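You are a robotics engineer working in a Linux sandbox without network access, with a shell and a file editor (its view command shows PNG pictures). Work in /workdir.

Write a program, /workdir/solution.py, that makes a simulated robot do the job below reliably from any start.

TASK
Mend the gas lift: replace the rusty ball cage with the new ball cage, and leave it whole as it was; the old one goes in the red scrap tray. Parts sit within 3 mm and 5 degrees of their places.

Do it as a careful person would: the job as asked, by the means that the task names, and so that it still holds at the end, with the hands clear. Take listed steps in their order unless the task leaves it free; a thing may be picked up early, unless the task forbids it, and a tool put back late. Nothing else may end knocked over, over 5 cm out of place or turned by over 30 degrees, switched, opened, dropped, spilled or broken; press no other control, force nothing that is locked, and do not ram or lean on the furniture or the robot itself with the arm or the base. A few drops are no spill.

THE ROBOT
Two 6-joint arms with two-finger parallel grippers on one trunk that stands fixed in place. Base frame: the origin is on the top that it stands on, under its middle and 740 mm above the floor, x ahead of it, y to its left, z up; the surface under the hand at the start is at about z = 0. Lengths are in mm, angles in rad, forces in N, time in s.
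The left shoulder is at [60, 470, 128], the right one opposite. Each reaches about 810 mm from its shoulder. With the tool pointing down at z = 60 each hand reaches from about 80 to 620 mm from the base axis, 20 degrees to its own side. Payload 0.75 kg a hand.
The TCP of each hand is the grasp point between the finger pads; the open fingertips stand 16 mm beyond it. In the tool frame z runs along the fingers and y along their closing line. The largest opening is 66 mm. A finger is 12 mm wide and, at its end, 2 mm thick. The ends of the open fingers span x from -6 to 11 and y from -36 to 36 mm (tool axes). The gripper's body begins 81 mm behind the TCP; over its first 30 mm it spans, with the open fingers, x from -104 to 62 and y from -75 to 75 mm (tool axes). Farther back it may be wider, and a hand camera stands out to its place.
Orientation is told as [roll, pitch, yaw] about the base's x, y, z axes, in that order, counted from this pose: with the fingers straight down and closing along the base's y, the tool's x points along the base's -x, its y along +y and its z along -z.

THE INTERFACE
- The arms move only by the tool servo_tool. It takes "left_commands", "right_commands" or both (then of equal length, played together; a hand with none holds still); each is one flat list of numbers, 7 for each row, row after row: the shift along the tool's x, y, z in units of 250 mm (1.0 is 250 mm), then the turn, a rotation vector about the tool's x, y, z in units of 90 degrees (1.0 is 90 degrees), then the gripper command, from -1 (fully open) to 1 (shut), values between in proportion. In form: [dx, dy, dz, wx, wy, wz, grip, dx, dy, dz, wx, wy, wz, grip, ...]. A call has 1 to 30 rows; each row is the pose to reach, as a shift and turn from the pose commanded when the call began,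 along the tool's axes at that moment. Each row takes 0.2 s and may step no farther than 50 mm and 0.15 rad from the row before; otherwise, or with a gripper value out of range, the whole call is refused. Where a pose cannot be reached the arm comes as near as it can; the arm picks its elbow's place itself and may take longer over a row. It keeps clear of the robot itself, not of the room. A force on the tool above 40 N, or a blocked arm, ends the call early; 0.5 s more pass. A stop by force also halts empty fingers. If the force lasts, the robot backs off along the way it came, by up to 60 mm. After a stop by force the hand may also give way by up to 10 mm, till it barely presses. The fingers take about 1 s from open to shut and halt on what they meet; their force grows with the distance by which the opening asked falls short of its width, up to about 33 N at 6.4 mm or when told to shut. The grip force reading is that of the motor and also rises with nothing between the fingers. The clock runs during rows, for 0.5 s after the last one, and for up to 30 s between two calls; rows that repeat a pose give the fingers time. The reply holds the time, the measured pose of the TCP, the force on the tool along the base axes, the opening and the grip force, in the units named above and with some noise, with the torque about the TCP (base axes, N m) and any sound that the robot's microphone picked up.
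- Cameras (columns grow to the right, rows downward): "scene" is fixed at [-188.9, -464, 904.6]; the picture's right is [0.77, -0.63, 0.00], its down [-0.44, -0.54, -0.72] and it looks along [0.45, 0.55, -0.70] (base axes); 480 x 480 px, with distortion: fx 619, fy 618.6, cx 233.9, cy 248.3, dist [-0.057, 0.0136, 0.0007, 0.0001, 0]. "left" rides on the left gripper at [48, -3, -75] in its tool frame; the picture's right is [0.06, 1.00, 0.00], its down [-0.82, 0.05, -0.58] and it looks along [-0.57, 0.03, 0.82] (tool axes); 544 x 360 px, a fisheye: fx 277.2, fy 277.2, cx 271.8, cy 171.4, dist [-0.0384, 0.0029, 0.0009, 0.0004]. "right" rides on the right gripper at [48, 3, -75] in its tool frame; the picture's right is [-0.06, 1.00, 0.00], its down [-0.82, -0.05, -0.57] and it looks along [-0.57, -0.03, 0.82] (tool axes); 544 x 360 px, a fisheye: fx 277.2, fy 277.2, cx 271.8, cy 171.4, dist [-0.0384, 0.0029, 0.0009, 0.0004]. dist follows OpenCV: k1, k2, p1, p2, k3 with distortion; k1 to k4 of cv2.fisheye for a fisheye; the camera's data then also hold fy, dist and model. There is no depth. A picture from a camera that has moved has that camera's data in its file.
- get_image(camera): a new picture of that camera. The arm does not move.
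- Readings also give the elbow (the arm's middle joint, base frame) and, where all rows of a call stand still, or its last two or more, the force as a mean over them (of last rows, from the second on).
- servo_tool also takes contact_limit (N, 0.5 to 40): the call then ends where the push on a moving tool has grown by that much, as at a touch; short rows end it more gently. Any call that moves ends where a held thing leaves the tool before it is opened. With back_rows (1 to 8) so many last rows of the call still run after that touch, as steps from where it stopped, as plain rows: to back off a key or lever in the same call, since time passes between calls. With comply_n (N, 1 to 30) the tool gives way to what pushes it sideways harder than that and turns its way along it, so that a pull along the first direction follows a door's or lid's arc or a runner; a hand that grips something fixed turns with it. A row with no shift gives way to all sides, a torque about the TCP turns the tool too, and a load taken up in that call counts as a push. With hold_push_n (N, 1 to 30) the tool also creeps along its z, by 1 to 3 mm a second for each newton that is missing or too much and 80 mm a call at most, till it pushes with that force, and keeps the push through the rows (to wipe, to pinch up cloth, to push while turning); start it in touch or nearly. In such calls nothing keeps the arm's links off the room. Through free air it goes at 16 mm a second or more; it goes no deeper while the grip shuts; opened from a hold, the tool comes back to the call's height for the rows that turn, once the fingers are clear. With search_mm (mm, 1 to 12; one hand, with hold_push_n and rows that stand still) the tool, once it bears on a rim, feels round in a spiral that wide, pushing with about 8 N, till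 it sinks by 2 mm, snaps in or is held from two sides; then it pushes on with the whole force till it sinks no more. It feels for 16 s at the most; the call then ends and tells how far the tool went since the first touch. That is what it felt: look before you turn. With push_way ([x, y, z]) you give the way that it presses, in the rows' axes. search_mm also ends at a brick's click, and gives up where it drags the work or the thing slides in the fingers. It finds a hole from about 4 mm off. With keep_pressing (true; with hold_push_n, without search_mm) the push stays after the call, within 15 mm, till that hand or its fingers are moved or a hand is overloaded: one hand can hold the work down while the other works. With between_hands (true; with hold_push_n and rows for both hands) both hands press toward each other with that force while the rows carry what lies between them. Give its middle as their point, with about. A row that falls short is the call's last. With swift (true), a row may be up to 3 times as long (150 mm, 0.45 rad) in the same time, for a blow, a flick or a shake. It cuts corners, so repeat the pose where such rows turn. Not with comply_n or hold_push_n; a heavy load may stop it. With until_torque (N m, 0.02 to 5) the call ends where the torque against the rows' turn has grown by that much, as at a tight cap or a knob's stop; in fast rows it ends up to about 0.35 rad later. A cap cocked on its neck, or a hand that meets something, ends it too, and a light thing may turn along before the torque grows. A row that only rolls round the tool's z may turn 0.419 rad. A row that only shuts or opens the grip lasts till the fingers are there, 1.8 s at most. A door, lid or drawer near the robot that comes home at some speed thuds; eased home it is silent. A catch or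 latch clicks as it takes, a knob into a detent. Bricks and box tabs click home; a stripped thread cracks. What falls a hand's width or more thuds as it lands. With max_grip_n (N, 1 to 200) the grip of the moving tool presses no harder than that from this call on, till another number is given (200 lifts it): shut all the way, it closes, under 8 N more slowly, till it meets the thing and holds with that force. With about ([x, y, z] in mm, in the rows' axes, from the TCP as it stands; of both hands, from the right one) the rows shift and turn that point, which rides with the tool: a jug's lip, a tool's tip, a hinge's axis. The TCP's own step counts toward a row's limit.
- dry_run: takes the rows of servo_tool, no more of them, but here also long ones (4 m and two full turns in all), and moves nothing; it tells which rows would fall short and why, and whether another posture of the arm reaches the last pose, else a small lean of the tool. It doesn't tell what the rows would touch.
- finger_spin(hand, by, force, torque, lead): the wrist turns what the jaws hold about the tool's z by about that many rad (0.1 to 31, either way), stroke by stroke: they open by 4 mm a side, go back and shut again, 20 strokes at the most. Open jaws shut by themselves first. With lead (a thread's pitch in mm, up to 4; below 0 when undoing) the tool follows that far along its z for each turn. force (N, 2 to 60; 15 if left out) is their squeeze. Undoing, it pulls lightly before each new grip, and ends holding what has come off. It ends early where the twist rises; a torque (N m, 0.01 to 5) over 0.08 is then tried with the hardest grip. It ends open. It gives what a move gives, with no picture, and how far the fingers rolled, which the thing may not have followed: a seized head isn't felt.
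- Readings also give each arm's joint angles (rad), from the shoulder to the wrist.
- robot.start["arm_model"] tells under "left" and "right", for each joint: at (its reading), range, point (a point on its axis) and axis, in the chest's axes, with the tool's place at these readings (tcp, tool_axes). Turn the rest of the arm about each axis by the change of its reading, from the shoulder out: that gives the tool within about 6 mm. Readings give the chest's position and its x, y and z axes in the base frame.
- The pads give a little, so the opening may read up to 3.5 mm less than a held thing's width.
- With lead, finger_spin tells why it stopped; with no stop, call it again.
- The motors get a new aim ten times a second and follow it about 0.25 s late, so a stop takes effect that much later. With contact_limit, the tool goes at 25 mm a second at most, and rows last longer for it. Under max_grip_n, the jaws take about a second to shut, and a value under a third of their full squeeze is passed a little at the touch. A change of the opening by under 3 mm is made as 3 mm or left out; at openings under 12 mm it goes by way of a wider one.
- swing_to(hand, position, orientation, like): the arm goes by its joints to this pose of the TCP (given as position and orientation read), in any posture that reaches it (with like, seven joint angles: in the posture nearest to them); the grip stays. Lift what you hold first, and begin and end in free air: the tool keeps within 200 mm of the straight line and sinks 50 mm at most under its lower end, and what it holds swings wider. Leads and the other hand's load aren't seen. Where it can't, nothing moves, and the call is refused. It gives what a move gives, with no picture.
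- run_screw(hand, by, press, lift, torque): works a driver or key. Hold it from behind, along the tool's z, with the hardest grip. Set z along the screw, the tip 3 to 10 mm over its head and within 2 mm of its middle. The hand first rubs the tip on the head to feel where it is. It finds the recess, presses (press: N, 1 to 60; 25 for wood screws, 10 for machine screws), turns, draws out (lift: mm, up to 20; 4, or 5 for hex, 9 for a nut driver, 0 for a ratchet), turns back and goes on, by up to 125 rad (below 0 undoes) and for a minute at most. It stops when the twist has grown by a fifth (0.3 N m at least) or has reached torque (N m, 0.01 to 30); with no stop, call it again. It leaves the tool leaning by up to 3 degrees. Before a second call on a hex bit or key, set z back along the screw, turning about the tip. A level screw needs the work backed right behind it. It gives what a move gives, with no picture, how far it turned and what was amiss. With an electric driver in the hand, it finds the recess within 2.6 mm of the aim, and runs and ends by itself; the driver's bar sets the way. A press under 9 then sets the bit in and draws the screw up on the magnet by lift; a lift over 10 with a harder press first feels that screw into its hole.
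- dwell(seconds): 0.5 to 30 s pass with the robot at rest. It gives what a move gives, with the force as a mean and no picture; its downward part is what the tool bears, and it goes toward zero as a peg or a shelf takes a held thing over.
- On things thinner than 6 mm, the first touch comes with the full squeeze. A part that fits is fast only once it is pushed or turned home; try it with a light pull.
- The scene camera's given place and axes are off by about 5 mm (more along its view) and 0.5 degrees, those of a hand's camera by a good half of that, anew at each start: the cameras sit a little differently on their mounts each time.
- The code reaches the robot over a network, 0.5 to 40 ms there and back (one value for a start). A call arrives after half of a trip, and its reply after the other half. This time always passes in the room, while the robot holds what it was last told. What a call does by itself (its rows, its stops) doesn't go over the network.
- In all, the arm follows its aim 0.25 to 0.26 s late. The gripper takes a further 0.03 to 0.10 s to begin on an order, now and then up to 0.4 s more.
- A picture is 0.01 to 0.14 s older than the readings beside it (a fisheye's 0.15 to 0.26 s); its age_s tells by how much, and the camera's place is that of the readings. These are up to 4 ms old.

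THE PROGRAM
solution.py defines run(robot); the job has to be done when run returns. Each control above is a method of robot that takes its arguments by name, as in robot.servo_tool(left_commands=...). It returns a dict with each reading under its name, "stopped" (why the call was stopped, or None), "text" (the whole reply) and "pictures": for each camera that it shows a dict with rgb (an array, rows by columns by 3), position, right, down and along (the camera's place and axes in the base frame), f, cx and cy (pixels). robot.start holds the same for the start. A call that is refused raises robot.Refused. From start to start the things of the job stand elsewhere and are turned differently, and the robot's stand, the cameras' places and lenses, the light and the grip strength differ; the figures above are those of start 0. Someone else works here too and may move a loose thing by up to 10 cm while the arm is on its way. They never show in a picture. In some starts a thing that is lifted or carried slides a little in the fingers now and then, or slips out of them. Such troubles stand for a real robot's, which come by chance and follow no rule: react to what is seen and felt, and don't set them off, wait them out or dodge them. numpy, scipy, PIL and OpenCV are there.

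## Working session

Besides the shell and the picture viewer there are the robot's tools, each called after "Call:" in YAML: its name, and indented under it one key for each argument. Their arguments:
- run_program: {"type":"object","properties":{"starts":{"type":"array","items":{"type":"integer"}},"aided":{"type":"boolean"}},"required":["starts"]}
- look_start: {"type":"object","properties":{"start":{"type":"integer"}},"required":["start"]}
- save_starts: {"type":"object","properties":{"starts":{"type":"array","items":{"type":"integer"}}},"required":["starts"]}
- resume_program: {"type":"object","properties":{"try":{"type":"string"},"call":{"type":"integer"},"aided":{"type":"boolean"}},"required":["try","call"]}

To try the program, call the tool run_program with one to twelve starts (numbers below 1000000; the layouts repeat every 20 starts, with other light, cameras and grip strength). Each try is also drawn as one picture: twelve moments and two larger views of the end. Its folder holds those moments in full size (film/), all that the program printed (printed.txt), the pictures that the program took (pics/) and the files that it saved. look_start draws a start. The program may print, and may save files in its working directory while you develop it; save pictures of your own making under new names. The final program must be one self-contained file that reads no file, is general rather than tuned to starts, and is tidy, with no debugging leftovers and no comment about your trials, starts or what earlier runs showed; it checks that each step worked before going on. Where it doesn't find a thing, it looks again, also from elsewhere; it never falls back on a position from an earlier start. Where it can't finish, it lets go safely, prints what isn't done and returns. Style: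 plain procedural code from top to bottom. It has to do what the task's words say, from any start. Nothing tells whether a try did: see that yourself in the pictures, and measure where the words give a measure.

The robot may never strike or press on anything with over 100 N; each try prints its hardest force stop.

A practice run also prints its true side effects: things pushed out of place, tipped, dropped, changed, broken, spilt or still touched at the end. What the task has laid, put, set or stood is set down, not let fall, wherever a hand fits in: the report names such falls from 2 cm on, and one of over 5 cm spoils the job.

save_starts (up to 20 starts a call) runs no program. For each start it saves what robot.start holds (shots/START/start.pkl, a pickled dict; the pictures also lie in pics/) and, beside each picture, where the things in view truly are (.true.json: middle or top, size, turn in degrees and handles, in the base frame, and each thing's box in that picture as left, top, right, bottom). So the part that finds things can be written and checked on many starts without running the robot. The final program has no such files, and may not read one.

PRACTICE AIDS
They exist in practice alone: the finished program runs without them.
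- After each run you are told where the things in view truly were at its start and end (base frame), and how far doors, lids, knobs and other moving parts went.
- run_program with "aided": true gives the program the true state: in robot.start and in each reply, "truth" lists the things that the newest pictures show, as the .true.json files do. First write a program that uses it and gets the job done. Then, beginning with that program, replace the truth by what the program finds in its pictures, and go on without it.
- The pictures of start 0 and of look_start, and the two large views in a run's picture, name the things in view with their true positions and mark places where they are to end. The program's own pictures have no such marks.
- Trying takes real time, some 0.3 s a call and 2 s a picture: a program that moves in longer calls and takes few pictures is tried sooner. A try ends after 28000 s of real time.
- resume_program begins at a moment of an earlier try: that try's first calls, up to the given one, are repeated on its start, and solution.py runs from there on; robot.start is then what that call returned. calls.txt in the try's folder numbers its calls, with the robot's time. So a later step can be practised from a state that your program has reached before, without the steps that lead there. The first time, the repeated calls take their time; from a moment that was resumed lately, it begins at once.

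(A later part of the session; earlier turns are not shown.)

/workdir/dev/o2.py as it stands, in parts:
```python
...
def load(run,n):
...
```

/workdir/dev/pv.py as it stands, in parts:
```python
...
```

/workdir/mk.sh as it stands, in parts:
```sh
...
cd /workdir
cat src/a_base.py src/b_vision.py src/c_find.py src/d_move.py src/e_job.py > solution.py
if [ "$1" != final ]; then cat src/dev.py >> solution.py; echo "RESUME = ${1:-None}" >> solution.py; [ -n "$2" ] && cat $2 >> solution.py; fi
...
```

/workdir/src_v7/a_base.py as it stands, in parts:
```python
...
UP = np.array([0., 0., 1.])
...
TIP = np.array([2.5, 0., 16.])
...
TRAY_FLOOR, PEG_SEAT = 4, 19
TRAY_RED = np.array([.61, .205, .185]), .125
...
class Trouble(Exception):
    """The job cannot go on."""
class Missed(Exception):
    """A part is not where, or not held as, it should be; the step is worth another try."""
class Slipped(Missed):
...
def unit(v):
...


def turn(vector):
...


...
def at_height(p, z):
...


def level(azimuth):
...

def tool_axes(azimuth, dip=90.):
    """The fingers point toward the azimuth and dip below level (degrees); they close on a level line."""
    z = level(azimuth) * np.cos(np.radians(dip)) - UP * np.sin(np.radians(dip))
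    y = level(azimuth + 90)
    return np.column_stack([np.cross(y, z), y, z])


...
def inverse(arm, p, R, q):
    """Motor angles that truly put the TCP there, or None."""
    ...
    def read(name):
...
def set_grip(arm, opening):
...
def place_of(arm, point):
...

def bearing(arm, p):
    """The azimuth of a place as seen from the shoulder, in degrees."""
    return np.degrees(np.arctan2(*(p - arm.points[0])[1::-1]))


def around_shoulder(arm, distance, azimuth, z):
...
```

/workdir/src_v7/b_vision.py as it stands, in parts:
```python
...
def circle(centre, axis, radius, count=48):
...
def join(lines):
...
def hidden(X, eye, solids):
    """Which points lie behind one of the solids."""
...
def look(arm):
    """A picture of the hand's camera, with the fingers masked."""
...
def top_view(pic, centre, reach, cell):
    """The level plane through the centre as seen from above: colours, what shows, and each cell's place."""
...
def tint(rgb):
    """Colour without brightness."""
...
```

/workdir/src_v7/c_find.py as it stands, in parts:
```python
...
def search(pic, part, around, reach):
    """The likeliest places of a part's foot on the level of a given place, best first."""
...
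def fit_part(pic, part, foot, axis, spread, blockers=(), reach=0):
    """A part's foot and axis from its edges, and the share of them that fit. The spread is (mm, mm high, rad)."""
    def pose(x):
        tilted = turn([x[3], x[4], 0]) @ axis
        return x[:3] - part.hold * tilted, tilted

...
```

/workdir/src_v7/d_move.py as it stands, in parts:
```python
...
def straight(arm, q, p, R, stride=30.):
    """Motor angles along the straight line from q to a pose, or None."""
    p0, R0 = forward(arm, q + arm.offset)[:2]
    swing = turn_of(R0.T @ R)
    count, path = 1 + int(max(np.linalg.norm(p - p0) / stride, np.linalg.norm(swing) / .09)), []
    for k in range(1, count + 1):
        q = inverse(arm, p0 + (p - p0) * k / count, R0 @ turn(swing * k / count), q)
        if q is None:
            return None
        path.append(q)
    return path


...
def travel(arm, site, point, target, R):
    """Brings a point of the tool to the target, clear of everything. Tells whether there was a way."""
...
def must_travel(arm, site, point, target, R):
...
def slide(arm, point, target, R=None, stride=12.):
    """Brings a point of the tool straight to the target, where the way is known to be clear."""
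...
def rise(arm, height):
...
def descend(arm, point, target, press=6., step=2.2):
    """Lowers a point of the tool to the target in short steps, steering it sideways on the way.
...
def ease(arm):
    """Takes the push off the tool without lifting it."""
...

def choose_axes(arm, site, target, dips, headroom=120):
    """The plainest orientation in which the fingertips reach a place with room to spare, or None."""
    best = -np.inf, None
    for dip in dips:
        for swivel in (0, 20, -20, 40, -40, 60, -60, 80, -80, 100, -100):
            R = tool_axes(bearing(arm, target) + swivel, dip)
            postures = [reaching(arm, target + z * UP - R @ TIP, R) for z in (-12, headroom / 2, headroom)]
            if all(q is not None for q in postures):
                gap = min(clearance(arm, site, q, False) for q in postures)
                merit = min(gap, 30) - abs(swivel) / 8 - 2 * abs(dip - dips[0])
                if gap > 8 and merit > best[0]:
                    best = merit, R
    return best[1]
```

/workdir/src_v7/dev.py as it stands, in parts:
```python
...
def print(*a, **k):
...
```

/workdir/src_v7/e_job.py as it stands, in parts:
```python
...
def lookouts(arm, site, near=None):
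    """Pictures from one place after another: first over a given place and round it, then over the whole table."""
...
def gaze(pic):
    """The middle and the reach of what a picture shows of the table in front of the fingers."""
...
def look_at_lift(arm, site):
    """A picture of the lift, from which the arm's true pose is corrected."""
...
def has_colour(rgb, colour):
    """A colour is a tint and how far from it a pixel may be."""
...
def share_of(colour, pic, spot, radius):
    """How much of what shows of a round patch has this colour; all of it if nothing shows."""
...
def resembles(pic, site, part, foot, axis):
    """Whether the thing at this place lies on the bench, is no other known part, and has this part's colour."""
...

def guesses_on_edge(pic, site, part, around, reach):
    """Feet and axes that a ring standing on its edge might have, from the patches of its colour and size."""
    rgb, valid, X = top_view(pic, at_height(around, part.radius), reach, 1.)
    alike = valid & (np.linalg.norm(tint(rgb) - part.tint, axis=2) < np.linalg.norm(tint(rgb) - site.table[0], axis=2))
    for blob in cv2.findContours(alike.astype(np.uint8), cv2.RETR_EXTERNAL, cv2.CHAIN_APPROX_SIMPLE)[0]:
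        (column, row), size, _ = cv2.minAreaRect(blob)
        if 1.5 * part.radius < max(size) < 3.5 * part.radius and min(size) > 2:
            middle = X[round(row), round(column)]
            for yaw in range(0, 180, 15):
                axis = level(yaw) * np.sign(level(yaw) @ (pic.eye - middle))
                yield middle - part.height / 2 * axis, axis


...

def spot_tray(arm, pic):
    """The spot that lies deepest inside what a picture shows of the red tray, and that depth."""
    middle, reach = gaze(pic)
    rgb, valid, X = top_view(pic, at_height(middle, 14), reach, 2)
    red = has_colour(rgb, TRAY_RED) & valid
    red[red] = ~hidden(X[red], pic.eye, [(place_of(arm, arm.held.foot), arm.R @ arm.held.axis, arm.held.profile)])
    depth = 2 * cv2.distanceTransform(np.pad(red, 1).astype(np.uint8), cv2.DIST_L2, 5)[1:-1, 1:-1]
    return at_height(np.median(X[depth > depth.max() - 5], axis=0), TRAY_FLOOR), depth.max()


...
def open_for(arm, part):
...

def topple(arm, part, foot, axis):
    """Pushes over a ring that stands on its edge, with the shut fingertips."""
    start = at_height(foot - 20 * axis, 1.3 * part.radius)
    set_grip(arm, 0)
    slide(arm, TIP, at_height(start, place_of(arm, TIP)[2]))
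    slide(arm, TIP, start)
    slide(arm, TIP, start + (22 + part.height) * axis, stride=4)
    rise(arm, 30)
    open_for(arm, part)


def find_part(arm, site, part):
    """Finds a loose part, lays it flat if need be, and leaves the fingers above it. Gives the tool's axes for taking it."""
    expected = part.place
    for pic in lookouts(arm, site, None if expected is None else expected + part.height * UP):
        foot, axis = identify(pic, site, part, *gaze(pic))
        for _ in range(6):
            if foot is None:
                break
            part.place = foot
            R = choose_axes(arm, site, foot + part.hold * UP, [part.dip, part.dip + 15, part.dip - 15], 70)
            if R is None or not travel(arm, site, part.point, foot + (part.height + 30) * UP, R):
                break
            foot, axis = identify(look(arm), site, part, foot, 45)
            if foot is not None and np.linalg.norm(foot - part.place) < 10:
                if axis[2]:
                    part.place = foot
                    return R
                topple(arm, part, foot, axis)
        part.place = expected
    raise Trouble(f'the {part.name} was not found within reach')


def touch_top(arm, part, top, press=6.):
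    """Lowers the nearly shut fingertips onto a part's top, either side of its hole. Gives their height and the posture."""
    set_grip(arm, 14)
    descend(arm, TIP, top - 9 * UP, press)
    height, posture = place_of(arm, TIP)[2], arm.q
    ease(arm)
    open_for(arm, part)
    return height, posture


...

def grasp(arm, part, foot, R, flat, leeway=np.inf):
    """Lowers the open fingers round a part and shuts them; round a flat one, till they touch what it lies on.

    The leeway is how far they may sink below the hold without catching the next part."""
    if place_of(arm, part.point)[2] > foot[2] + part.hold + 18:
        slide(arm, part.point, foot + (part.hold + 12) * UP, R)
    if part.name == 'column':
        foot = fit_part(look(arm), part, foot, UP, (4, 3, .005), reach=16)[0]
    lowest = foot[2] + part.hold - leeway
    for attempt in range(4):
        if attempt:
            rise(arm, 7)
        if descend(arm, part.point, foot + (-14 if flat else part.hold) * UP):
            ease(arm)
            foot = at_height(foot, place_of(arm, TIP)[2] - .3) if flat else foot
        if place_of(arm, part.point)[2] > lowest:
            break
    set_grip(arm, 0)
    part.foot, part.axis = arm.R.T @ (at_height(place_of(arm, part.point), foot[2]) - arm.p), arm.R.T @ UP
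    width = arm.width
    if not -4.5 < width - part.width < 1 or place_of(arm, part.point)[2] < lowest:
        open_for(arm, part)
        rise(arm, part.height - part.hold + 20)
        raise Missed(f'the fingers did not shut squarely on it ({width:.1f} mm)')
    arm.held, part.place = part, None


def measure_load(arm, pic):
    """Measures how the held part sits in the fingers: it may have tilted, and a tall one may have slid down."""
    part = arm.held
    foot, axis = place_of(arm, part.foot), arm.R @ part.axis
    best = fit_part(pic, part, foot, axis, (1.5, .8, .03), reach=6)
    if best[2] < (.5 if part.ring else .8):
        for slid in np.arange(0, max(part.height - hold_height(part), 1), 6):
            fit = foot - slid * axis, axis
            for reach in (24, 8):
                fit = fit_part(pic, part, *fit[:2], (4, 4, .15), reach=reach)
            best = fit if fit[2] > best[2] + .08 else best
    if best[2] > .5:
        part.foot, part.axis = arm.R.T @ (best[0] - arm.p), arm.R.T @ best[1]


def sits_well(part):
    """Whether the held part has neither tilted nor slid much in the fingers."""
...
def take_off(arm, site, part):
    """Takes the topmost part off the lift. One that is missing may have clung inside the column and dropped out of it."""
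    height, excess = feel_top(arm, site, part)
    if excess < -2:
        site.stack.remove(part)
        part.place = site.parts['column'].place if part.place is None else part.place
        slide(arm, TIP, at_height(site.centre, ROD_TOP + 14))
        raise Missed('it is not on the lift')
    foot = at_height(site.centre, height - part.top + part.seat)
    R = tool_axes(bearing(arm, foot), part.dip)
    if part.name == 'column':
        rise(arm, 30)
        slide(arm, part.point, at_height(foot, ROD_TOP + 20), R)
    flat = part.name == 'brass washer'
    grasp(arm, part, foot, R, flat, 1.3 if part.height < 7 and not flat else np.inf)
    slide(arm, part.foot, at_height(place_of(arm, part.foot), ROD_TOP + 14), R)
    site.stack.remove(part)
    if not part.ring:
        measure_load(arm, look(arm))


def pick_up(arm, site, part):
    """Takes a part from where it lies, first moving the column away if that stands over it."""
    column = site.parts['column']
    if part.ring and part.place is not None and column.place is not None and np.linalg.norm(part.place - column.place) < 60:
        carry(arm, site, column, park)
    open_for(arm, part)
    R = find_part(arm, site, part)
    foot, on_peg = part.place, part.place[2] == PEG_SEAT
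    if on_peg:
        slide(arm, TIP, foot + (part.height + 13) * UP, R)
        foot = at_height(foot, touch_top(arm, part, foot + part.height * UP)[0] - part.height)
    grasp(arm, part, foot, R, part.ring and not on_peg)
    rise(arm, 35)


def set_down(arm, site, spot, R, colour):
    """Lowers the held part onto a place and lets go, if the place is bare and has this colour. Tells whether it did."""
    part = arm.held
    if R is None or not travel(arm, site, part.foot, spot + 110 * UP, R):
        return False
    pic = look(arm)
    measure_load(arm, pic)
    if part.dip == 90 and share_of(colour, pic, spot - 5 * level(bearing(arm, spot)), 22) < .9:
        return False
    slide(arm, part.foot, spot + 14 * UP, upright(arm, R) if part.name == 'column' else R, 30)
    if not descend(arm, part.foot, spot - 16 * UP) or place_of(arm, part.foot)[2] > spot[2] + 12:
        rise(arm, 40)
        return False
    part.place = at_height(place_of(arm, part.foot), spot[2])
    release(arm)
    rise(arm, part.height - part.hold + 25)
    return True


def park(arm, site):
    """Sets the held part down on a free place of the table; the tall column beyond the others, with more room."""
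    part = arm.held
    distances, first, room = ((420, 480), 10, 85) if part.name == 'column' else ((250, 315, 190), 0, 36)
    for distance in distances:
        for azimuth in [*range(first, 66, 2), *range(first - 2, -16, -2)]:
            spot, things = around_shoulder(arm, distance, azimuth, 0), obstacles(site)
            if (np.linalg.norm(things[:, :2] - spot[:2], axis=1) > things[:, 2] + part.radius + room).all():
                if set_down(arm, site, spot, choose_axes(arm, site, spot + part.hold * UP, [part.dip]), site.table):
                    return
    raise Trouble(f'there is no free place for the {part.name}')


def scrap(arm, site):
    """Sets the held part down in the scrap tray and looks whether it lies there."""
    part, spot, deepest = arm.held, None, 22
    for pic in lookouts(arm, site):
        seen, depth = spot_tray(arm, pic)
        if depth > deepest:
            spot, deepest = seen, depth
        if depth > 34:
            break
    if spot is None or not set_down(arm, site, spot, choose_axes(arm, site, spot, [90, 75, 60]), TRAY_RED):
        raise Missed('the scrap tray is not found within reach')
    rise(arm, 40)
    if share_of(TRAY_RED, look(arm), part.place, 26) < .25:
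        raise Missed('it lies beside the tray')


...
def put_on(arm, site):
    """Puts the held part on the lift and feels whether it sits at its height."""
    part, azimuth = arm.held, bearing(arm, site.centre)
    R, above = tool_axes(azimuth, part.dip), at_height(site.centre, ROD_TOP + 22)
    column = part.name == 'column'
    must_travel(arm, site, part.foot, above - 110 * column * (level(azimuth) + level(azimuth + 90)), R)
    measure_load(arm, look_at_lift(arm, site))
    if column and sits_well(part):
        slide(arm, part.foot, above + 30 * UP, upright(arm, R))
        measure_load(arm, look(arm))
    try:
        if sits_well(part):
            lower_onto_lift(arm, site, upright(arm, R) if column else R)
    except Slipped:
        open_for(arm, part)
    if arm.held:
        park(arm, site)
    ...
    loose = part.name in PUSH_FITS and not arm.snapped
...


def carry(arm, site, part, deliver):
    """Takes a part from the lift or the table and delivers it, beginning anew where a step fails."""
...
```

View /workdir/v/out.png

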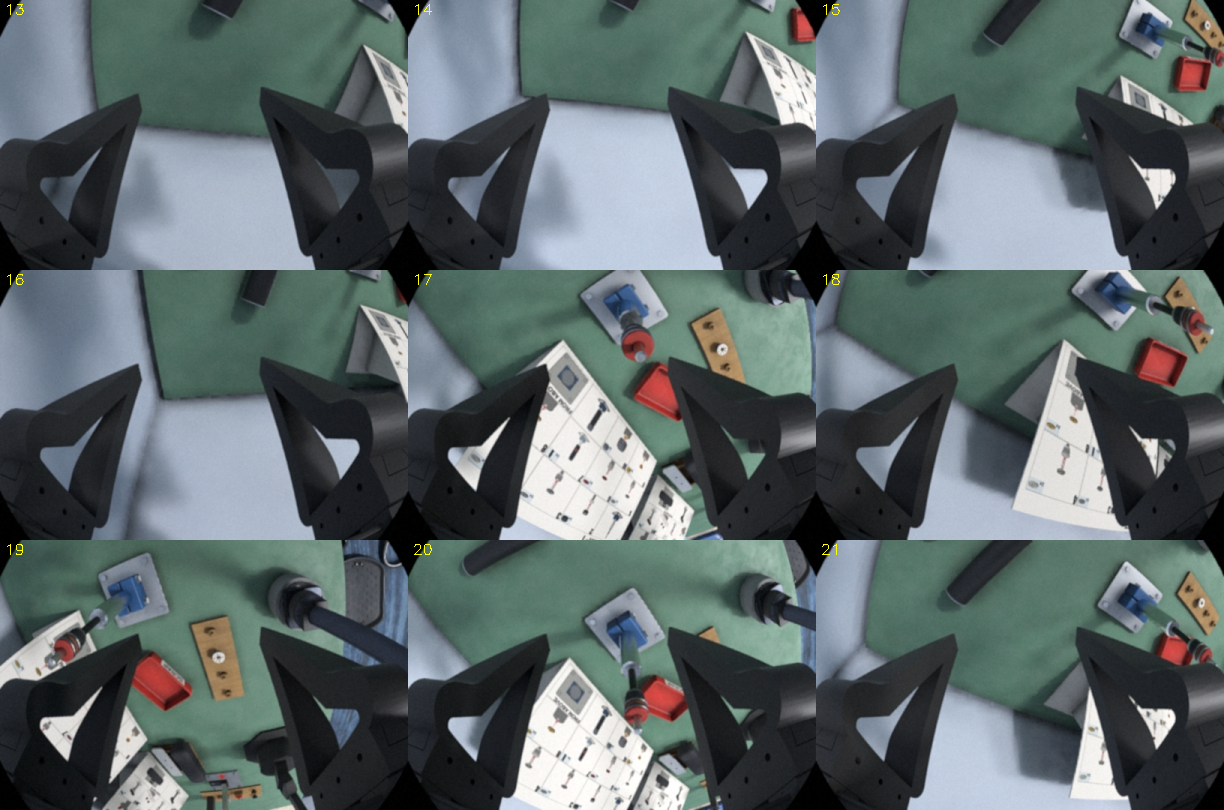

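```bash
cd /workdir && cat > /tmp/t12.py <<'E'
exec(open('/workdir/dev/o2.py').read())
import glob,re
np.set_printoptions(precision=0,suppress=True)
ims=[]
for d in sorted(glob.glob('/workdir/runs/035_start*')):
    run=d.split('/')[-1]; L=open(d+'/log.txt').read()
    if 'rusty cage scrap' not in L: continue
    seg=L.split('===== rusty cage scrap')[1].split('=====')[0]
    ns=[int(x) for x in re.findall(r'look p(\d+)',seg.split('GRASPED')[-1])]
    out=[]
    for n in ns:
        arm,site,pic,truth=load(run,n)
        if not arm.held: continue
        s,dep=spot_tray(arm,pic); out.append(f'p{n} {s[:2]} d{dep:.0f}')
        T={t['name']:t for t in truth}; last=(n,arm,T)
    n,arm,T=last
    err=place_of(arm,arm.held.foot)+3*UP-np.array(T['rusty ball cage']['centre']) if 'rusty ball cage' in T else None
    print(run[4:],out,'true',T['red scrap tray']['top'][:2],'arm err',err,'dip',np.degrees(np.arcsin(-arm.R[2,2])).round())
    ims.append(f'{run}:{n}')
open('/tmp/ims','w').write(' '.join(ims[:9]))
E
python3 /tmp/t12.py; python3 dev/pv.py x 3 0.75 - $(cat /tmp/ims)
```

```text
start102 ['p19 [279.  42.] d8', 'p20 [291.  88.] d41', 'p21 [303.  97.] d41'] true [287.0, 102.0] arm err [ 9. -0.  1.] dip 75.0
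start110 ['p25 [294. -10.] d25', 'p26 [305.  -6.] d41', 'p27 [320.  -4.] d39'] true [304.0, 9.0] arm err [-0.  0.  1.] dip 75.0
start111 ['p19 [213.  44.] d29', 'p20 [226.  67.] d45', 'p21 [243. 102.] d33'] true [221.0, 69.0] arm err [8. 3. 0.] dip 75.0
start112 ['p19 [297. -10.] d23', 'p20 [311.  20.] d46', 'p21 [311.  12.] d35'] true [303.0, 34.0] arm err [10. -4. -0.] dip 89.0
start113 ['p19 [259.  35.] d10', 'p20 [294.  58.] d44', 'p21 [298.  73.] d34'] true [302.0, 75.0] arm err [ 4.  6. -0.] dip 75.0
start114 ['p20 [284.  17.] d12', 'p21 [312.  44.] d44', 'p22 [311.  75.] d38'] true [316.0, 64.0] arm err [ 4.  1. -0.] dip 75.0
start116 ['p25 [420.  47.] d17', 'p26 [390. -19.] d30', 'p27 [402.  -1.] d47', 'p28 [415. -29.] d32'] true [394.0, -3.0] arm err [ 1. -0.  0.] dip 75.0
start118 ['p25 [265.  26.] d12', 'p26 [287.  49.] d40', 'p27 [305.  39.] d35'] true [303.0, 57.0] arm err [-9.  2. -0.] dip 75.0
start119 ['p45 [272.  30.] d13', 'p46 [297.  50.] d45', 'p47 [315.  43.] d36'] true [295.0, 57.0] arm err [ 3.  9. -0.] dip 75.0
start17 ['p19 [273.  54.] d14', 'p20 [288.  90.] d46', 'p21 [303. 100.] d40'] true [288.0, 117.0] arm err [ 16. -12.   3.] dip 75.0
```

View /workdir/v/out.png

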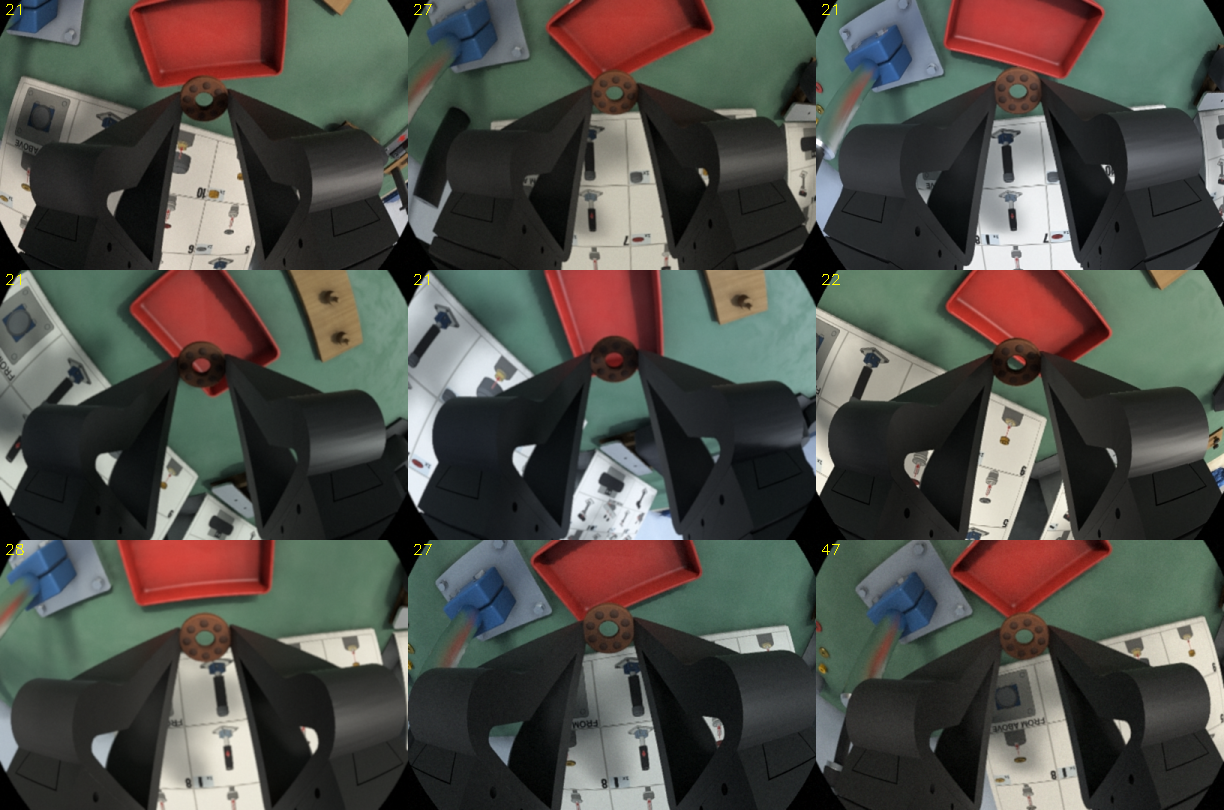

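```bash
cd /workdir && cat > /tmp/t13.py <<'E'
exec(open('/workdir/dev/o2.py').read())
import glob,re
np.set_printoptions(precision=0,suppress=True)
def spot2(arm,pic):
    middle, reach = gaze(pic)
    rgb, valid, X = top_view(pic, at_height(middle, 14), reach, 2)
    red = has_colour(rgb, TRAY_RED) & valid
    red[red] = ~hidden(X[red], pic.eye, [(place_of(arm, arm.held.foot), arm.R @ arm.held.axis, arm.held.profile)])
    depth = 2 * cv2.distanceTransform(np.pad(red, 1).astype(np.uint8), cv2.DIST_L2, 5)[1:-1, 1:-1]
    bench=has_colour(rgb,site.table)&valid
    inside=2*cv2.distanceTransform((~bench).astype(np.uint8),cv2.DIST_L2,5)
    score=np.where(depth>12,-np.abs(inside-50),-99)
    return np.median(X[score>score.max()-4],axis=0),inside[depth>12].max()
E1,E2=[],[]
ims=[]
for d in sorted(glob.glob('/workdir/runs/03[45]_start*')):
    run=d.split('/')[-1]; L=open(d+'/log.txt').read()
    if 'rusty cage scrap' not in L: continue
    seg=L.split('===== rusty cage scrap')[1].split('=====')[0]
    ns=[int(x) for x in re.findall(r'look p(\d+)',seg.split('GRASPED')[-1])]
    rows=[]
    for n in ns:
        arm,site,pic,truth=load(run,n)
        if arm.held: rows.append((n,arm,pic,{t['name']:t for t in truth}))
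    n,arm,pic,T=rows[-1]
    if 'rusty ball cage' not in T: continue
    err=place_of(arm,arm.held.foot)+3*UP-np.array(T['rusty ball cage']['centre'])
    c=np.array(T['red scrap tray']['top']); Q=turn(np.radians(-T['red scrap tray']['yaw'])*UP)
    n,arm,pic,_=max(rows[:-1],key=lambda r:spot_tray(r[1],r[2])[1])
    s1,dep=spot_tray(arm,pic); s2,d2=spot2(arm,pic)
    e1,e2=(Q@(s1-err-c))[:2],(Q@(s2-err-c))[:2]; E1.append(e1); E2.append(e2); ims.append(f'{run}:{n}')
    print(run,n,round(dep),round(d2),e1,e2,(s1-err-c)[:2])
print(np.abs(E1).mean(0),np.abs(E2).mean(0),np.abs(E1).max(0),np.abs(E2).max(0))
open('/tmp/ims','w').write(' '.join(ims[:6]))
E
python3 /tmp/t13.py; python3 dev/pv.py x 3 0.75 - $(cat /tmp/ims)
```

```text
034_start100 21 48 52 [ 3. -6.] [-6. -7.] [-7. -1.]
034_start101 26 48 54 [9. 4.] [-2.  3.] [  3. -10.]
034_start102 24 39 52 [  8. -11.] [-15.  -6.] [ -5. -12.]
034_start103 23 34 54 [ 33. -14.] [19. -4.] [-20. -29.]
034_start104 21 49 55 [ 27. -14.] [ 17. -16.] [-26. -16.]
034_start105 26 41 54 [22. -5.] [-11.  -3.] [  0. -22.]
034_start106 26 48 58 [ 5. 13.] [-12.  13.] [14.  0.]
034_start107 24 42 56 [27. -6.] [ 6. -2.] [-12. -25.]
034_start108 18 47 52 [-5. 13.] [-19.  12.] [12.  7.]
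034_start109 19 41 62 [23. -2.] [ 5. -6.] [ 10. -21.]
034_start17 23 46 51 [ 14. -14.] [  2. -15.] [-13. -15.]
034_start19 21 39 51 [  5. -10.] [-5. -3.] [-7. -8.]
035_start102 20 41 54 [  9. -11.] [-17.  -5.] [ -5. -13.]
035_start110 26 41 50 [14. -7.] [-6. -1.] [  2. -16.]
035_start111 20 45 57 [ 5. -1.] [-7. -1.] [-3. -4.]
035_start112 20 46 51 [10. -3.] [-2. -4.] [ -2. -10.]
035_start113 20 44 57 [25. -5.] [ 8. -4.] [-12. -22.]
035_start114 21 44 58 [22. -7.] [-2. -3.] [ -8. -21.]
035_start116 27 47 55 [-2.  7.] [-10.   4.] [7. 2.]
035_start118 26 40 66 [ 9. -8.] [-3. -2.] [ -7. -10.]
035_start119 46 45 51 [14. -7.] [-8. -8.] [ -1. -16.]
035_start17 20 46 51 [ 13. -18.] [ -1. -19.] [-17. -15.]
[14.  8.] [8. 6.] [33. 18.] [19. 19.]
```

View /workdir/v/out.png

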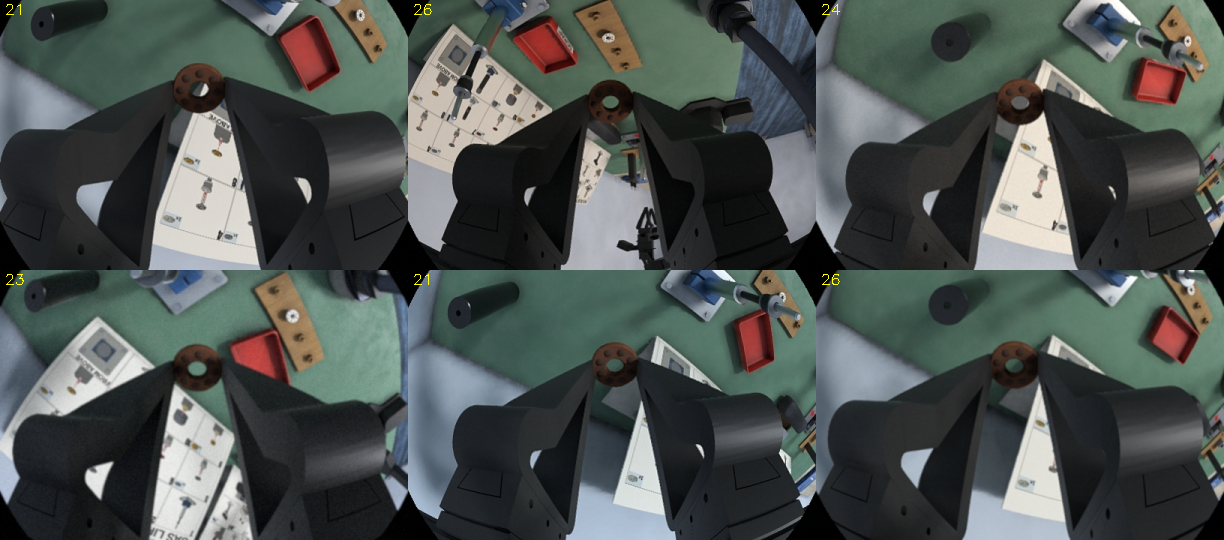

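```bash
cd /workdir && python3 - <<'E'
s=open('/tmp/t13.py').read()
a=s.index('def spot2'); b=s.index('E1,E2=[]')
s=s[:a]+'''def spot2(arm,pic):
    middle, reach = gaze(pic)
    rgb, valid, X = top_view(pic, at_height(middle, 14), 1.5*reach, 2)
    red = has_colour(rgb, TRAY_RED) & valid
    red[red] = ~hidden(X[red], pic.eye, [(place_of(arm, arm.held.foot), arm.R @ arm.held.axis, arm.held.profile)])
    depth = 2 * cv2.distanceTransform(np.pad(red, 1).astype(np.uint8), cv2.DIST_L2, 5)[1:-1, 1:-1]
    return at_height(np.median(X[depth > .7*depth.max()], axis=0), TRAY_FLOOR), depth.max()
'''+s[b:]
open('/tmp/t13.py','w').write(s)
E
python3 /tmp/t13.py
```

```text
034_start100 21 48 48 [ 3. -6.] [ 2. -7.] [-7. -1.]
034_start101 26 48 48 [9. 4.] [8. 4.] [  3. -10.]
034_start102 24 39 44 [  8. -11.] [12. -9.] [ -5. -12.]
034_start103 23 34 34 [ 33. -14.] [ 33. -14.] [-20. -29.]
034_start104 21 49 49 [ 27. -14.] [ 30. -14.] [-26. -16.]
034_start105 26 41 41 [22. -5.] [17. -8.] [  0. -22.]
034_start106 26 48 48 [ 5. 13.] [ 4. 13.] [14.  0.]
034_start107 24 42 42 [27. -6.] [26. -6.] [-12. -25.]
034_start108 18 47 47 [-5. 13.] [-10.  13.] [12.  7.]
034_start109 19 41 43 [23. -2.] [ 9. -5.] [ 10. -21.]
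034_start17 23 46 46 [ 14. -14.] [ 10. -15.] [-13. -15.]
034_start19 21 39 39 [  5. -10.] [ -1. -11.] [-7. -8.]
035_start102 20 41 41 [  9. -11.] [  2. -11.] [ -5. -13.]
035_start110 26 41 40 [14. -7.] [ 4. -8.] [  2. -16.]
035_start111 20 45 44 [ 5. -1.] [ 4. -3.] [-3. -4.]
035_start112 20 46 46 [10. -3.] [ 6. -6.] [ -2. -10.]
035_start113 20 44 44 [25. -5.] [25. -5.] [-12. -22.]
035_start114 21 44 44 [22. -7.] [ 19. -10.] [ -8. -21.]
035_start116 27 47 46 [-2.  7.] [-3.  6.] [7. 2.]
035_start118 26 40 41 [ 9. -8.] [  7. -10.] [ -7. -10.]
035_start119 46 45 44 [14. -7.] [ 6. -9.] [ -1. -16.]
035_start17 20 46 46 [ 13. -18.] [ 10. -19.] [-17. -15.]
[14.  8.] [11.  9.] [33. 18.] [33. 19.]
```

```bash
cd /workdir && python3 - <<'E'
def sub(f,a,b,n=1):
    s=open(f).read(); assert s.count(a)>=1,(f,a); open(f,'w').write(s.replace(a,b,n))
def between(f,a,b,new):
    s=open(f).read(); i=s.index(a); j=s.index(b,i); open(f,'w').write(s[:i]+new+s[j:])
d='src/d_move.py'; e='src/e_job.py'; a='src/a_base.py'; c='src/c_find.py'
sub(c,'''    def pose(x):
        tilted = turn([x[3], x[4], 0]) @ axis
''','''    across = circle(np.zeros(3), axis, 1, 4)[0][:2]

    def pose(x):
        tilted = unit(axis + x[3:] @ across)
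''')
sub(a,'''def bearing(arm, p):
    """The azimuth of a place as seen from the shoulder, in degrees."""
    return np.degrees(np.arctan2(*(p - arm.points[0])[1::-1]))
''','''def bearing(arm, p):
    """The azimuth of a place as seen from the shoulder."""
    return azimuth_of(p - arm.points[0])
''')
sub(a,'''def tool_axes(''','''def azimuth_of(v):
    return np.degrees(np.arctan2(v[1], v[0]))


def tool_axes(''')
sub(d,'''    """Motor angles along the straight line from q to a pose, or None."""''','''    """Motor angles along the straight line from q to a pose, or None. Poses with the wrist stretched out are skipped."""''')
sub(d,'''        q = inverse(arm, p0 + (p - p0) * k / count, R0 @ turn(swing * k / count), q)
        if q is None:
            return None
        path.append(q)
    return path
''','''        step = inverse(arm, p0 + (p - p0) * k / count, R0 @ turn(swing * k / count), path[-1] if path else q)
        if step is None or abs(step[3]) > 2.3:
            return None
        if abs(step[4]) > .15 or k == count:
            path.append(step)
    return path
''')
sub(d,"def choose_axes(arm, site, target, dips, headroom=120):","def choose_axes(arm, site, target, dips, headroom=120, swivels=range(-100, 101, 20)):")
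sub(d,"for swivel in (0, 20, -20, 40, -40, 60, -60, 80, -80, 100, -100):","for swivel in swivels:")
between(e,"def guesses_on_edge","def spot_tray",'''def guesses_lying(pic, site, part, around, reach):
    """Feet and axes that a part lying on its side might have, from the patches of its colour and size."""
    rgb, valid, X = top_view(pic, at_height(around, part.radius), reach + part.height, 1.)
    alike = valid & (np.linalg.norm(tint(rgb) - part.tint, axis=2) < np.linalg.norm(tint(rgb) - site.table[0], axis=2))
    if part.name == 'column':
        alike &= rgb.sum(2) < np.median(rgb[valid].sum(1))
    for blob in cv2.findContours(alike.astype(np.uint8), cv2.RETR_LIST, cv2.CHAIN_APPROX_SIMPLE)[0]:
        (column, row), size, angle = cv2.minAreaRect(blob)
        if .75 < max(size) / max(part.width, part.height) < 1.75 and min(size) > 2:
            for yaw in range(0, 360, 180 if part.name == 'column' else 15):
                axis = level(angle + 90 * (size[1] > size[0]) + yaw)
                yield X[0, 0] + [column, row, 0] - part.height / 2 * axis, axis


def identify(pic, site, part, around, reach):
    """The foot and axis of a part that the picture shows within reach of a place, or None twice."""
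    levels = [0] + [PEG_SEAT] * (part.name == 'new cage') if part.ring else [0, -4, 4, -8, 8]
    standing = [(foot, UP) for z in levels for foot in search(pic, part, at_height(around, z), reach)]
    best = -np.inf, None, None
    for guess, axis in [*standing, *guesses_lying(pic, site, part, around, reach)]:
        spread = (6, 1.5, .02) if part.ring else (6, 6, .02) if axis[2] else (8, 4, .08)
        foot, tilted, share = fit_part(pic, part, guess, axis, spread, reach=0 if axis[2] else 10)
        merit = share + .1 * axis[2] - np.linalg.norm(foot - around) / 1500
        if share > .5 and merit > best[0] and resembles(pic, site, part, foot, axis):
            best = merit, at_height(foot, guess[2]) if part.ring else foot, UP if axis[2] else level(azimuth_of(tilted))
    return best[1:]


''')
between(e,"def topple","def touch_top",'''def topple(arm, part, foot, axis):
    """Pushes a ring or cap that stands on its edge onto its foot, with the shut fingertips."""
    start = at_height(foot + (part.height + 20) * axis, max(1.3 * part.radius, part.height + 8))
    set_grip(arm, 0)
    slide(arm, TIP, at_height(start, place_of(arm, TIP)[2]))
    slide(arm, TIP, start)
    slide(arm, TIP, start - (22 + part.height) * axis, stride=4)
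    rise(arm, 30)
    open_for(arm, part)


def make_room(arm, site, part):
    """Moves the column away if it stands over or beside a part, and opens the fingers for that part."""
    column = site.parts['column']
    if part is not column and part.place is not None and column.place is not None:
        if np.linalg.norm(part.place - column.place) < 100:
            carry(arm, site, column, park)
    open_for(arm, part)


def find_part(arm, site, part):
    """Finds a loose part and leaves the fingers above it. Gives its foot and axis, and the tool's axes."""
    expected = part.place
    make_room(arm, site, part)
    for pic in lookouts(arm, site, None if expected is None else expected + part.height * UP):
        foot, axis = identify(pic, site, part, *gaze(pic))
        for _ in range(6):
            if foot is None:
                break
            seen, dip = foot, part.dip if axis[2] else 90
            part.place = foot if axis[2] else at_height(foot + part.height / 2 * axis, 0)
            make_room(arm, site, part)
            R = choose_axes(arm, site, part.place + part.hold * UP, [dip, dip + 15, dip - 15], 70)
            if R is None or not travel(arm, site, part.point, at_height(part.place, foot[2] + part.height + 30), R):
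                break
            foot, axis = identify(look(arm), site, part, part.place, 45)
            if foot is not None and np.linalg.norm(foot - seen) < 10:
                if axis[2] or part.name == 'column':
                    return foot, axis, R
                topple(arm, part, foot, axis)
        part.place = expected
    raise Trouble(f'the {part.name} was not found within reach')


''')
between(e,"def grasp","def measure_load",'''def grasp(arm, part, foot, axis, R, flat=False, leeway=np.inf):
    """Lowers the open fingers round a part and shuts them; round a flat one, till they touch what it lies on.

    The leeway is how far they may sink below the hold without catching the next part."""
    if place_of(arm, part.point)[2] > (foot + part.hold * axis)[2] + 18:
        slide(arm, part.point, foot + part.hold * axis + 12 * UP, R)
    if part.name == 'column':
        foot = fit_part(look(arm), part, foot, axis, (4, 3, .005), reach=16)[0]
    target = foot - 14 * UP if flat else foot + part.hold * axis - 8 * (1 - axis[2]) * UP
    for attempt in range(4):
        if attempt:
            rise(arm, 7)
        if descend(arm, part.point, target):
            ease(arm)
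            foot = at_height(foot, place_of(arm, TIP)[2] - .3) if flat else foot
        if place_of(arm, part.point)[2] > target[2] - leeway:
            break
    set_grip(arm, 0)
    foot = at_height(place_of(arm, part.point) - part.hold * axis, foot[2])
    part.foot, part.axis, width = arm.R.T @ (foot - arm.p), arm.R.T @ axis, arm.width
    if not -4.5 < width - part.width < 1 or place_of(arm, part.point)[2] < target[2] - leeway:
        open_for(arm, part)
        rise(arm, part.height - part.hold + 20)
        raise Missed(f'the fingers did not shut squarely on it ({width:.1f} mm)')
    arm.held, part.place = part, None


''')
sub(e,"grasp(arm, part, foot, R, flat, 1.3","grasp(arm, part, foot, UP, R, flat, 1.3")
between(e,"def pick_up","def set_down",'''def pick_up(arm, site, part):
    """Takes a part from the table or from its peg."""
    foot, axis, R = find_part(arm, site, part)
    if not axis[2]:
        return pick_up_fallen(arm, site, part, foot, axis)
    on_peg = foot[2] == PEG_SEAT
    if on_peg:
        slide(arm, TIP, foot + (part.height + 13) * UP, R)
        foot = at_height(foot, touch_top(arm, part, foot + part.height * UP)[0] - part.height)
    grasp(arm, part, foot, axis, R, part.ring and not on_peg)
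    rise(arm, 35)


def pick_up_fallen(arm, site, part, foot, axis):
    """Takes the column from where it lies on its side, so that it stands upright once the hand is nearly level."""
    grip, part.place = foot + part.hold * axis, None
    swivel = np.clip((azimuth_of(axis) - bearing(arm, grip) + 180) % 360 - 180, -165, 165)
    R = choose_axes(arm, site, grip, [105, 90, 120], 70, [swivel])
    if R is None:
        raise Trouble('the fallen column lies where the hand cannot take it')
    must_travel(arm, site, part.point, grip + 70 * UP, R)
    grasp(arm, part, foot, axis, R)
    rise(arm, 60)
    above = around_shoulder(arm, 400, 15, 250)
    must_travel(arm, site, part.point, above, tool_axes(bearing(arm, above)))
    measure_load(arm, look(arm))


''')
sub(e,'''    distances, first, room = ((420, 480), 10, 85) if part.name == 'column' else ((250, 315, 190), 0, 36)
''','''    distances, first, room, dip = (250, 315, 190), 0, 36, part.dip
    if part.name == 'column':
        distances, first, room, dip = (420, 480), 10, 85, np.degrees(np.arctan2(-part.axis[2], -part.axis[0]))
''')
sub(e,"spot + part.hold * UP, [part.dip]), site.table)","spot + part.hold * UP, [dip]), site.table)")
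between(e,'''    if spot is None or not set_down(arm, site, spot, choose_axes(arm, site, spot, [90, 75, 60]), TRAY_RED):''','''    rise(arm, 40)
    if share_of(TRAY_RED''','''    R = None if spot is None else choose_axes(arm, site, spot, [90, 75, 60])
    if R is not None and travel(arm, site, part.foot, spot - 150 * R[:, 2], R):
        seen, depth = spot_tray(arm, look(arm))
        spot = seen if depth > 34 else spot
    if not set_down(arm, site, spot, R, TRAY_RED):
        raise Missed('the scrap tray is not found within reach')
''')
sub(e,'''    must_travel(arm, site, part.foot, above - 110 * column * (level(azimuth) + level(azimuth + 90)), R)
    measure_load(arm, look_at_lift(arm, site))
''','''    if sits_well(part):
        must_travel(arm, site, part.foot, above - 110 * column * (level(azimuth) + level(azimuth + 90)), R)
        measure_load(arm, look_at_lift(arm, site))
''')
E
cat > /tmp/t14.py <<'E'
exec(open('/workdir/dev/o2.py').read())
import time
for n in range(13,28):
    try: arm,site,pic,truth=load('035_start115',n)
    except: break
    part=site.parts['column']; t=time.time()
    G=list(guesses_lying(pic,site,part,*gaze(pic)))
    print(n,[( (g+80*a)[:2].round(),round(azimuth_of(a)),round(fit_part(pic,part,g,a,(8,4,.08),reach=10)[2],2)) for g,a in G],identify(pic,site,part,*gaze(pic)),round(time.time()-t,1))
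E
python3 /tmp/t14.py
```

```text
13 [(array([477., -39.]), 90, np.float64(0.28)), (array([477., -40.]), -90, np.float64(0.3)), (array([331., -59.]), 116, np.float64(0.17)), (array([331., -59.]), -64, np.float64(0.16)), (array([ 651., -370.]), 90, np.float64(0.18)), (array([ 651., -370.]), -90, np.float64(0.19)), (array([ 893., -527.]), 145, np.float64(0.14)), (array([ 894., -528.]), -35, np.float64(0.15)), (array([ 516., -588.]), 180, np.float64(0.28)), (array([ 516., -588.]), 0, np.float64(0.34))] (None, None) 1.4
14 [(array([304.,  76.]), 180, np.float64(0.39)), (array([304.,  76.]), 0, np.float64(0.55)), (array([515.,   4.]), 87, np.float64(0.31)), (array([515.,   4.]), -93, np.float64(0.34)), (array([ 990., -560.]), 180, np.float64(0.07)), (array([ 990., -560.]), 0, np.float64(0.1)), (array([ 559., -592.]), 175, np.float64(0.22)), (array([ 559., -592.]), -5, np.float64(0.27))] (None, None) 1.5
15 [(array([256.,  94.]), 180, np.float64(0.42)), (array([256.,  94.]), 0, np.float64(0.4)), (array([ 524., -568.]), 178, np.float64(0.28)), (array([ 525., -568.]), -2, np.float64(0.31))] (None, None) 1.3
16 [(array([508., -51.]), 178, np.float64(0.76)), (array([509., -51.]), -2, np.float64(0.7))] (array([574.33, -85.02,  22.71]), array([-1.  ,  0.07,  0.  ])) 1.2
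17 [(array([453., 387.]), 52, np.float64(0.5)), (array([453., 386.]), -128, np.float64(0.51)), (array([334., 114.]), 76, np.float64(0.3)), (array([334., 113.]), -104, np.float64(0.29)), (array([163.,  83.]), 90, np.float64(0.59)), (array([163.,  82.]), -90, np.float64(0.51)), (array([-33.,  30.]), 163, np.float64(0.37)), (array([-33.,  30.]), -17, np.float64(0.31)), (array([289., -59.]), 89, np.float64(0.54)), (array([289., -59.]), -91, np.float64(0.62))] (array([301.75,  17.77,  31.68]), array([ 0.02, -1.  ,  0.  ])) 1.5
18 [(array([304., 114.]), 114, np.float64(0.38)), (array([304., 113.]), -66, np.float64(0.39)), (array([175.,  91.]), 93, np.float64(0.5)), (array([175.,  91.]), -87, np.float64(0.36))] (array([172.12,   9.1 ,  32.04]), array([-0.05,  1.  ,  0.  ])) 1.2
19 [(array([ 85., 406.]), 180, np.float64(0.51)), (array([ 86., 406.]), 0, np.float64(0.45)), (array([294., 115.]), 114, np.float64(0.46)), (array([294., 114.]), -66, np.float64(0.47)), (array([185.,  83.]), 69, np.float64(0.34)), (array([185.,  82.]), -111, np.float64(0.3)), (array([465., -35.]), 8, np.float64(0.39)), (array([465., -36.]), -172, np.float64(0.53)), (array([ 510., -113.]), 180, np.float64(0.36)), (array([ 510., -113.]), 0, np.float64(0.43)), (array([ 616., -204.]), 89, np.float64(0.37)), (array([ 616., -205.]), -91, np.float64(0.45))] (array([148.56, 424.71,  29.71]), array([-1.,  0.,  0.])) 1.6
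20 [(array([368., 334.]), 0, np.float64(0.44)), (array([368., 334.]), 180, np.float64(0.53)), (array([336., 116.]), 90, np.float64(0.36)), (array([336., 115.]), -90, np.float64(0.36)), (array([467., -97.]), 15, np.float64(0.44)), (array([466., -97.]), -165, np.float64(0.46)), (array([ 374., -365.]), 160, np.float64(0.71)), (array([ 375., -365.]), -20, np.float64(0.95)), (array([ 639., -398.]), 90, np.float64(0.33)), (array([ 639., -399.]), -90, np.float64(0.4))] (array([ 280.8 , -331.44,   20.58]), array([ 0.94, -0.34,  0.  ])) 1.5
21 [(array([263.,  72.]), 115, np.float64(0.32)), (array([264.,  72.]), -65, np.float64(0.26)), (array([199.,  75.]), 69, np.float64(0.37)), (array([199.,  74.]), -111, np.float64(0.34)), (array([524., -91.]), 0, np.float64(0.55)), (array([523., -91.]), 180, np.float64(0.58)), (array([ 308., -126.]), 45, np.float64(0.2)), (array([ 308., -126.]), -135, np.float64(0.25)), (array([ 363., -358.]), 159, np.float64(0.82)), (array([ 363., -359.]), -21, np.float64(0.81)), (array([ 519., -578.]), 16, np.float64(0.22)), (array([ 519., -578.]), -164, np.float64(0.19))] (array([ 433.23, -386.21,    6.4 ]), array([-0.94,  0.35,  0.  ])) 1.6
22 [(array([297., 116.]), 115, np.float64(0.47)), (array([297., 115.]), -65, np.float64(0.42)), (array([184.,  77.]), 68, np.float64(0.24)), (array([184.,  77.]), -112, np.float64(0.27)), (array([-227., -115.]), 90, np.float64(0.34)), (array([-227., -116.]), -90, np.float64(0.38)), (array([ 369., -359.]), 159, np.float64(0.95)), (array([ 370., -359.]), -21, np.float64(0.9))] (array([ 280.01, -329.94,   22.66]), array([ 0.94, -0.34,  0.  ])) 1.5
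23 [(array([-245.,  329.]), 90, np.float64(0.53)), (array([-245.,  329.]), -90, np.float64(0.52)), (array([279.,  49.]), 19, np.float64(0.51)), (array([278.,  49.]), -161, np.float64(0.57)), (array([-405.,   -7.]), 92, np.float64(0.55)), (array([-405.,   -7.]), -88, np.float64(0.47)), (array([-157.,  -33.]), 90, np.float64(0.5)), (array([-157.,  -34.]), -90, np.float64(0.56))] (array([-172.28,   37.41,   15.22]), array([ 0.04, -1.  ,  0.  ])) 1.4
```

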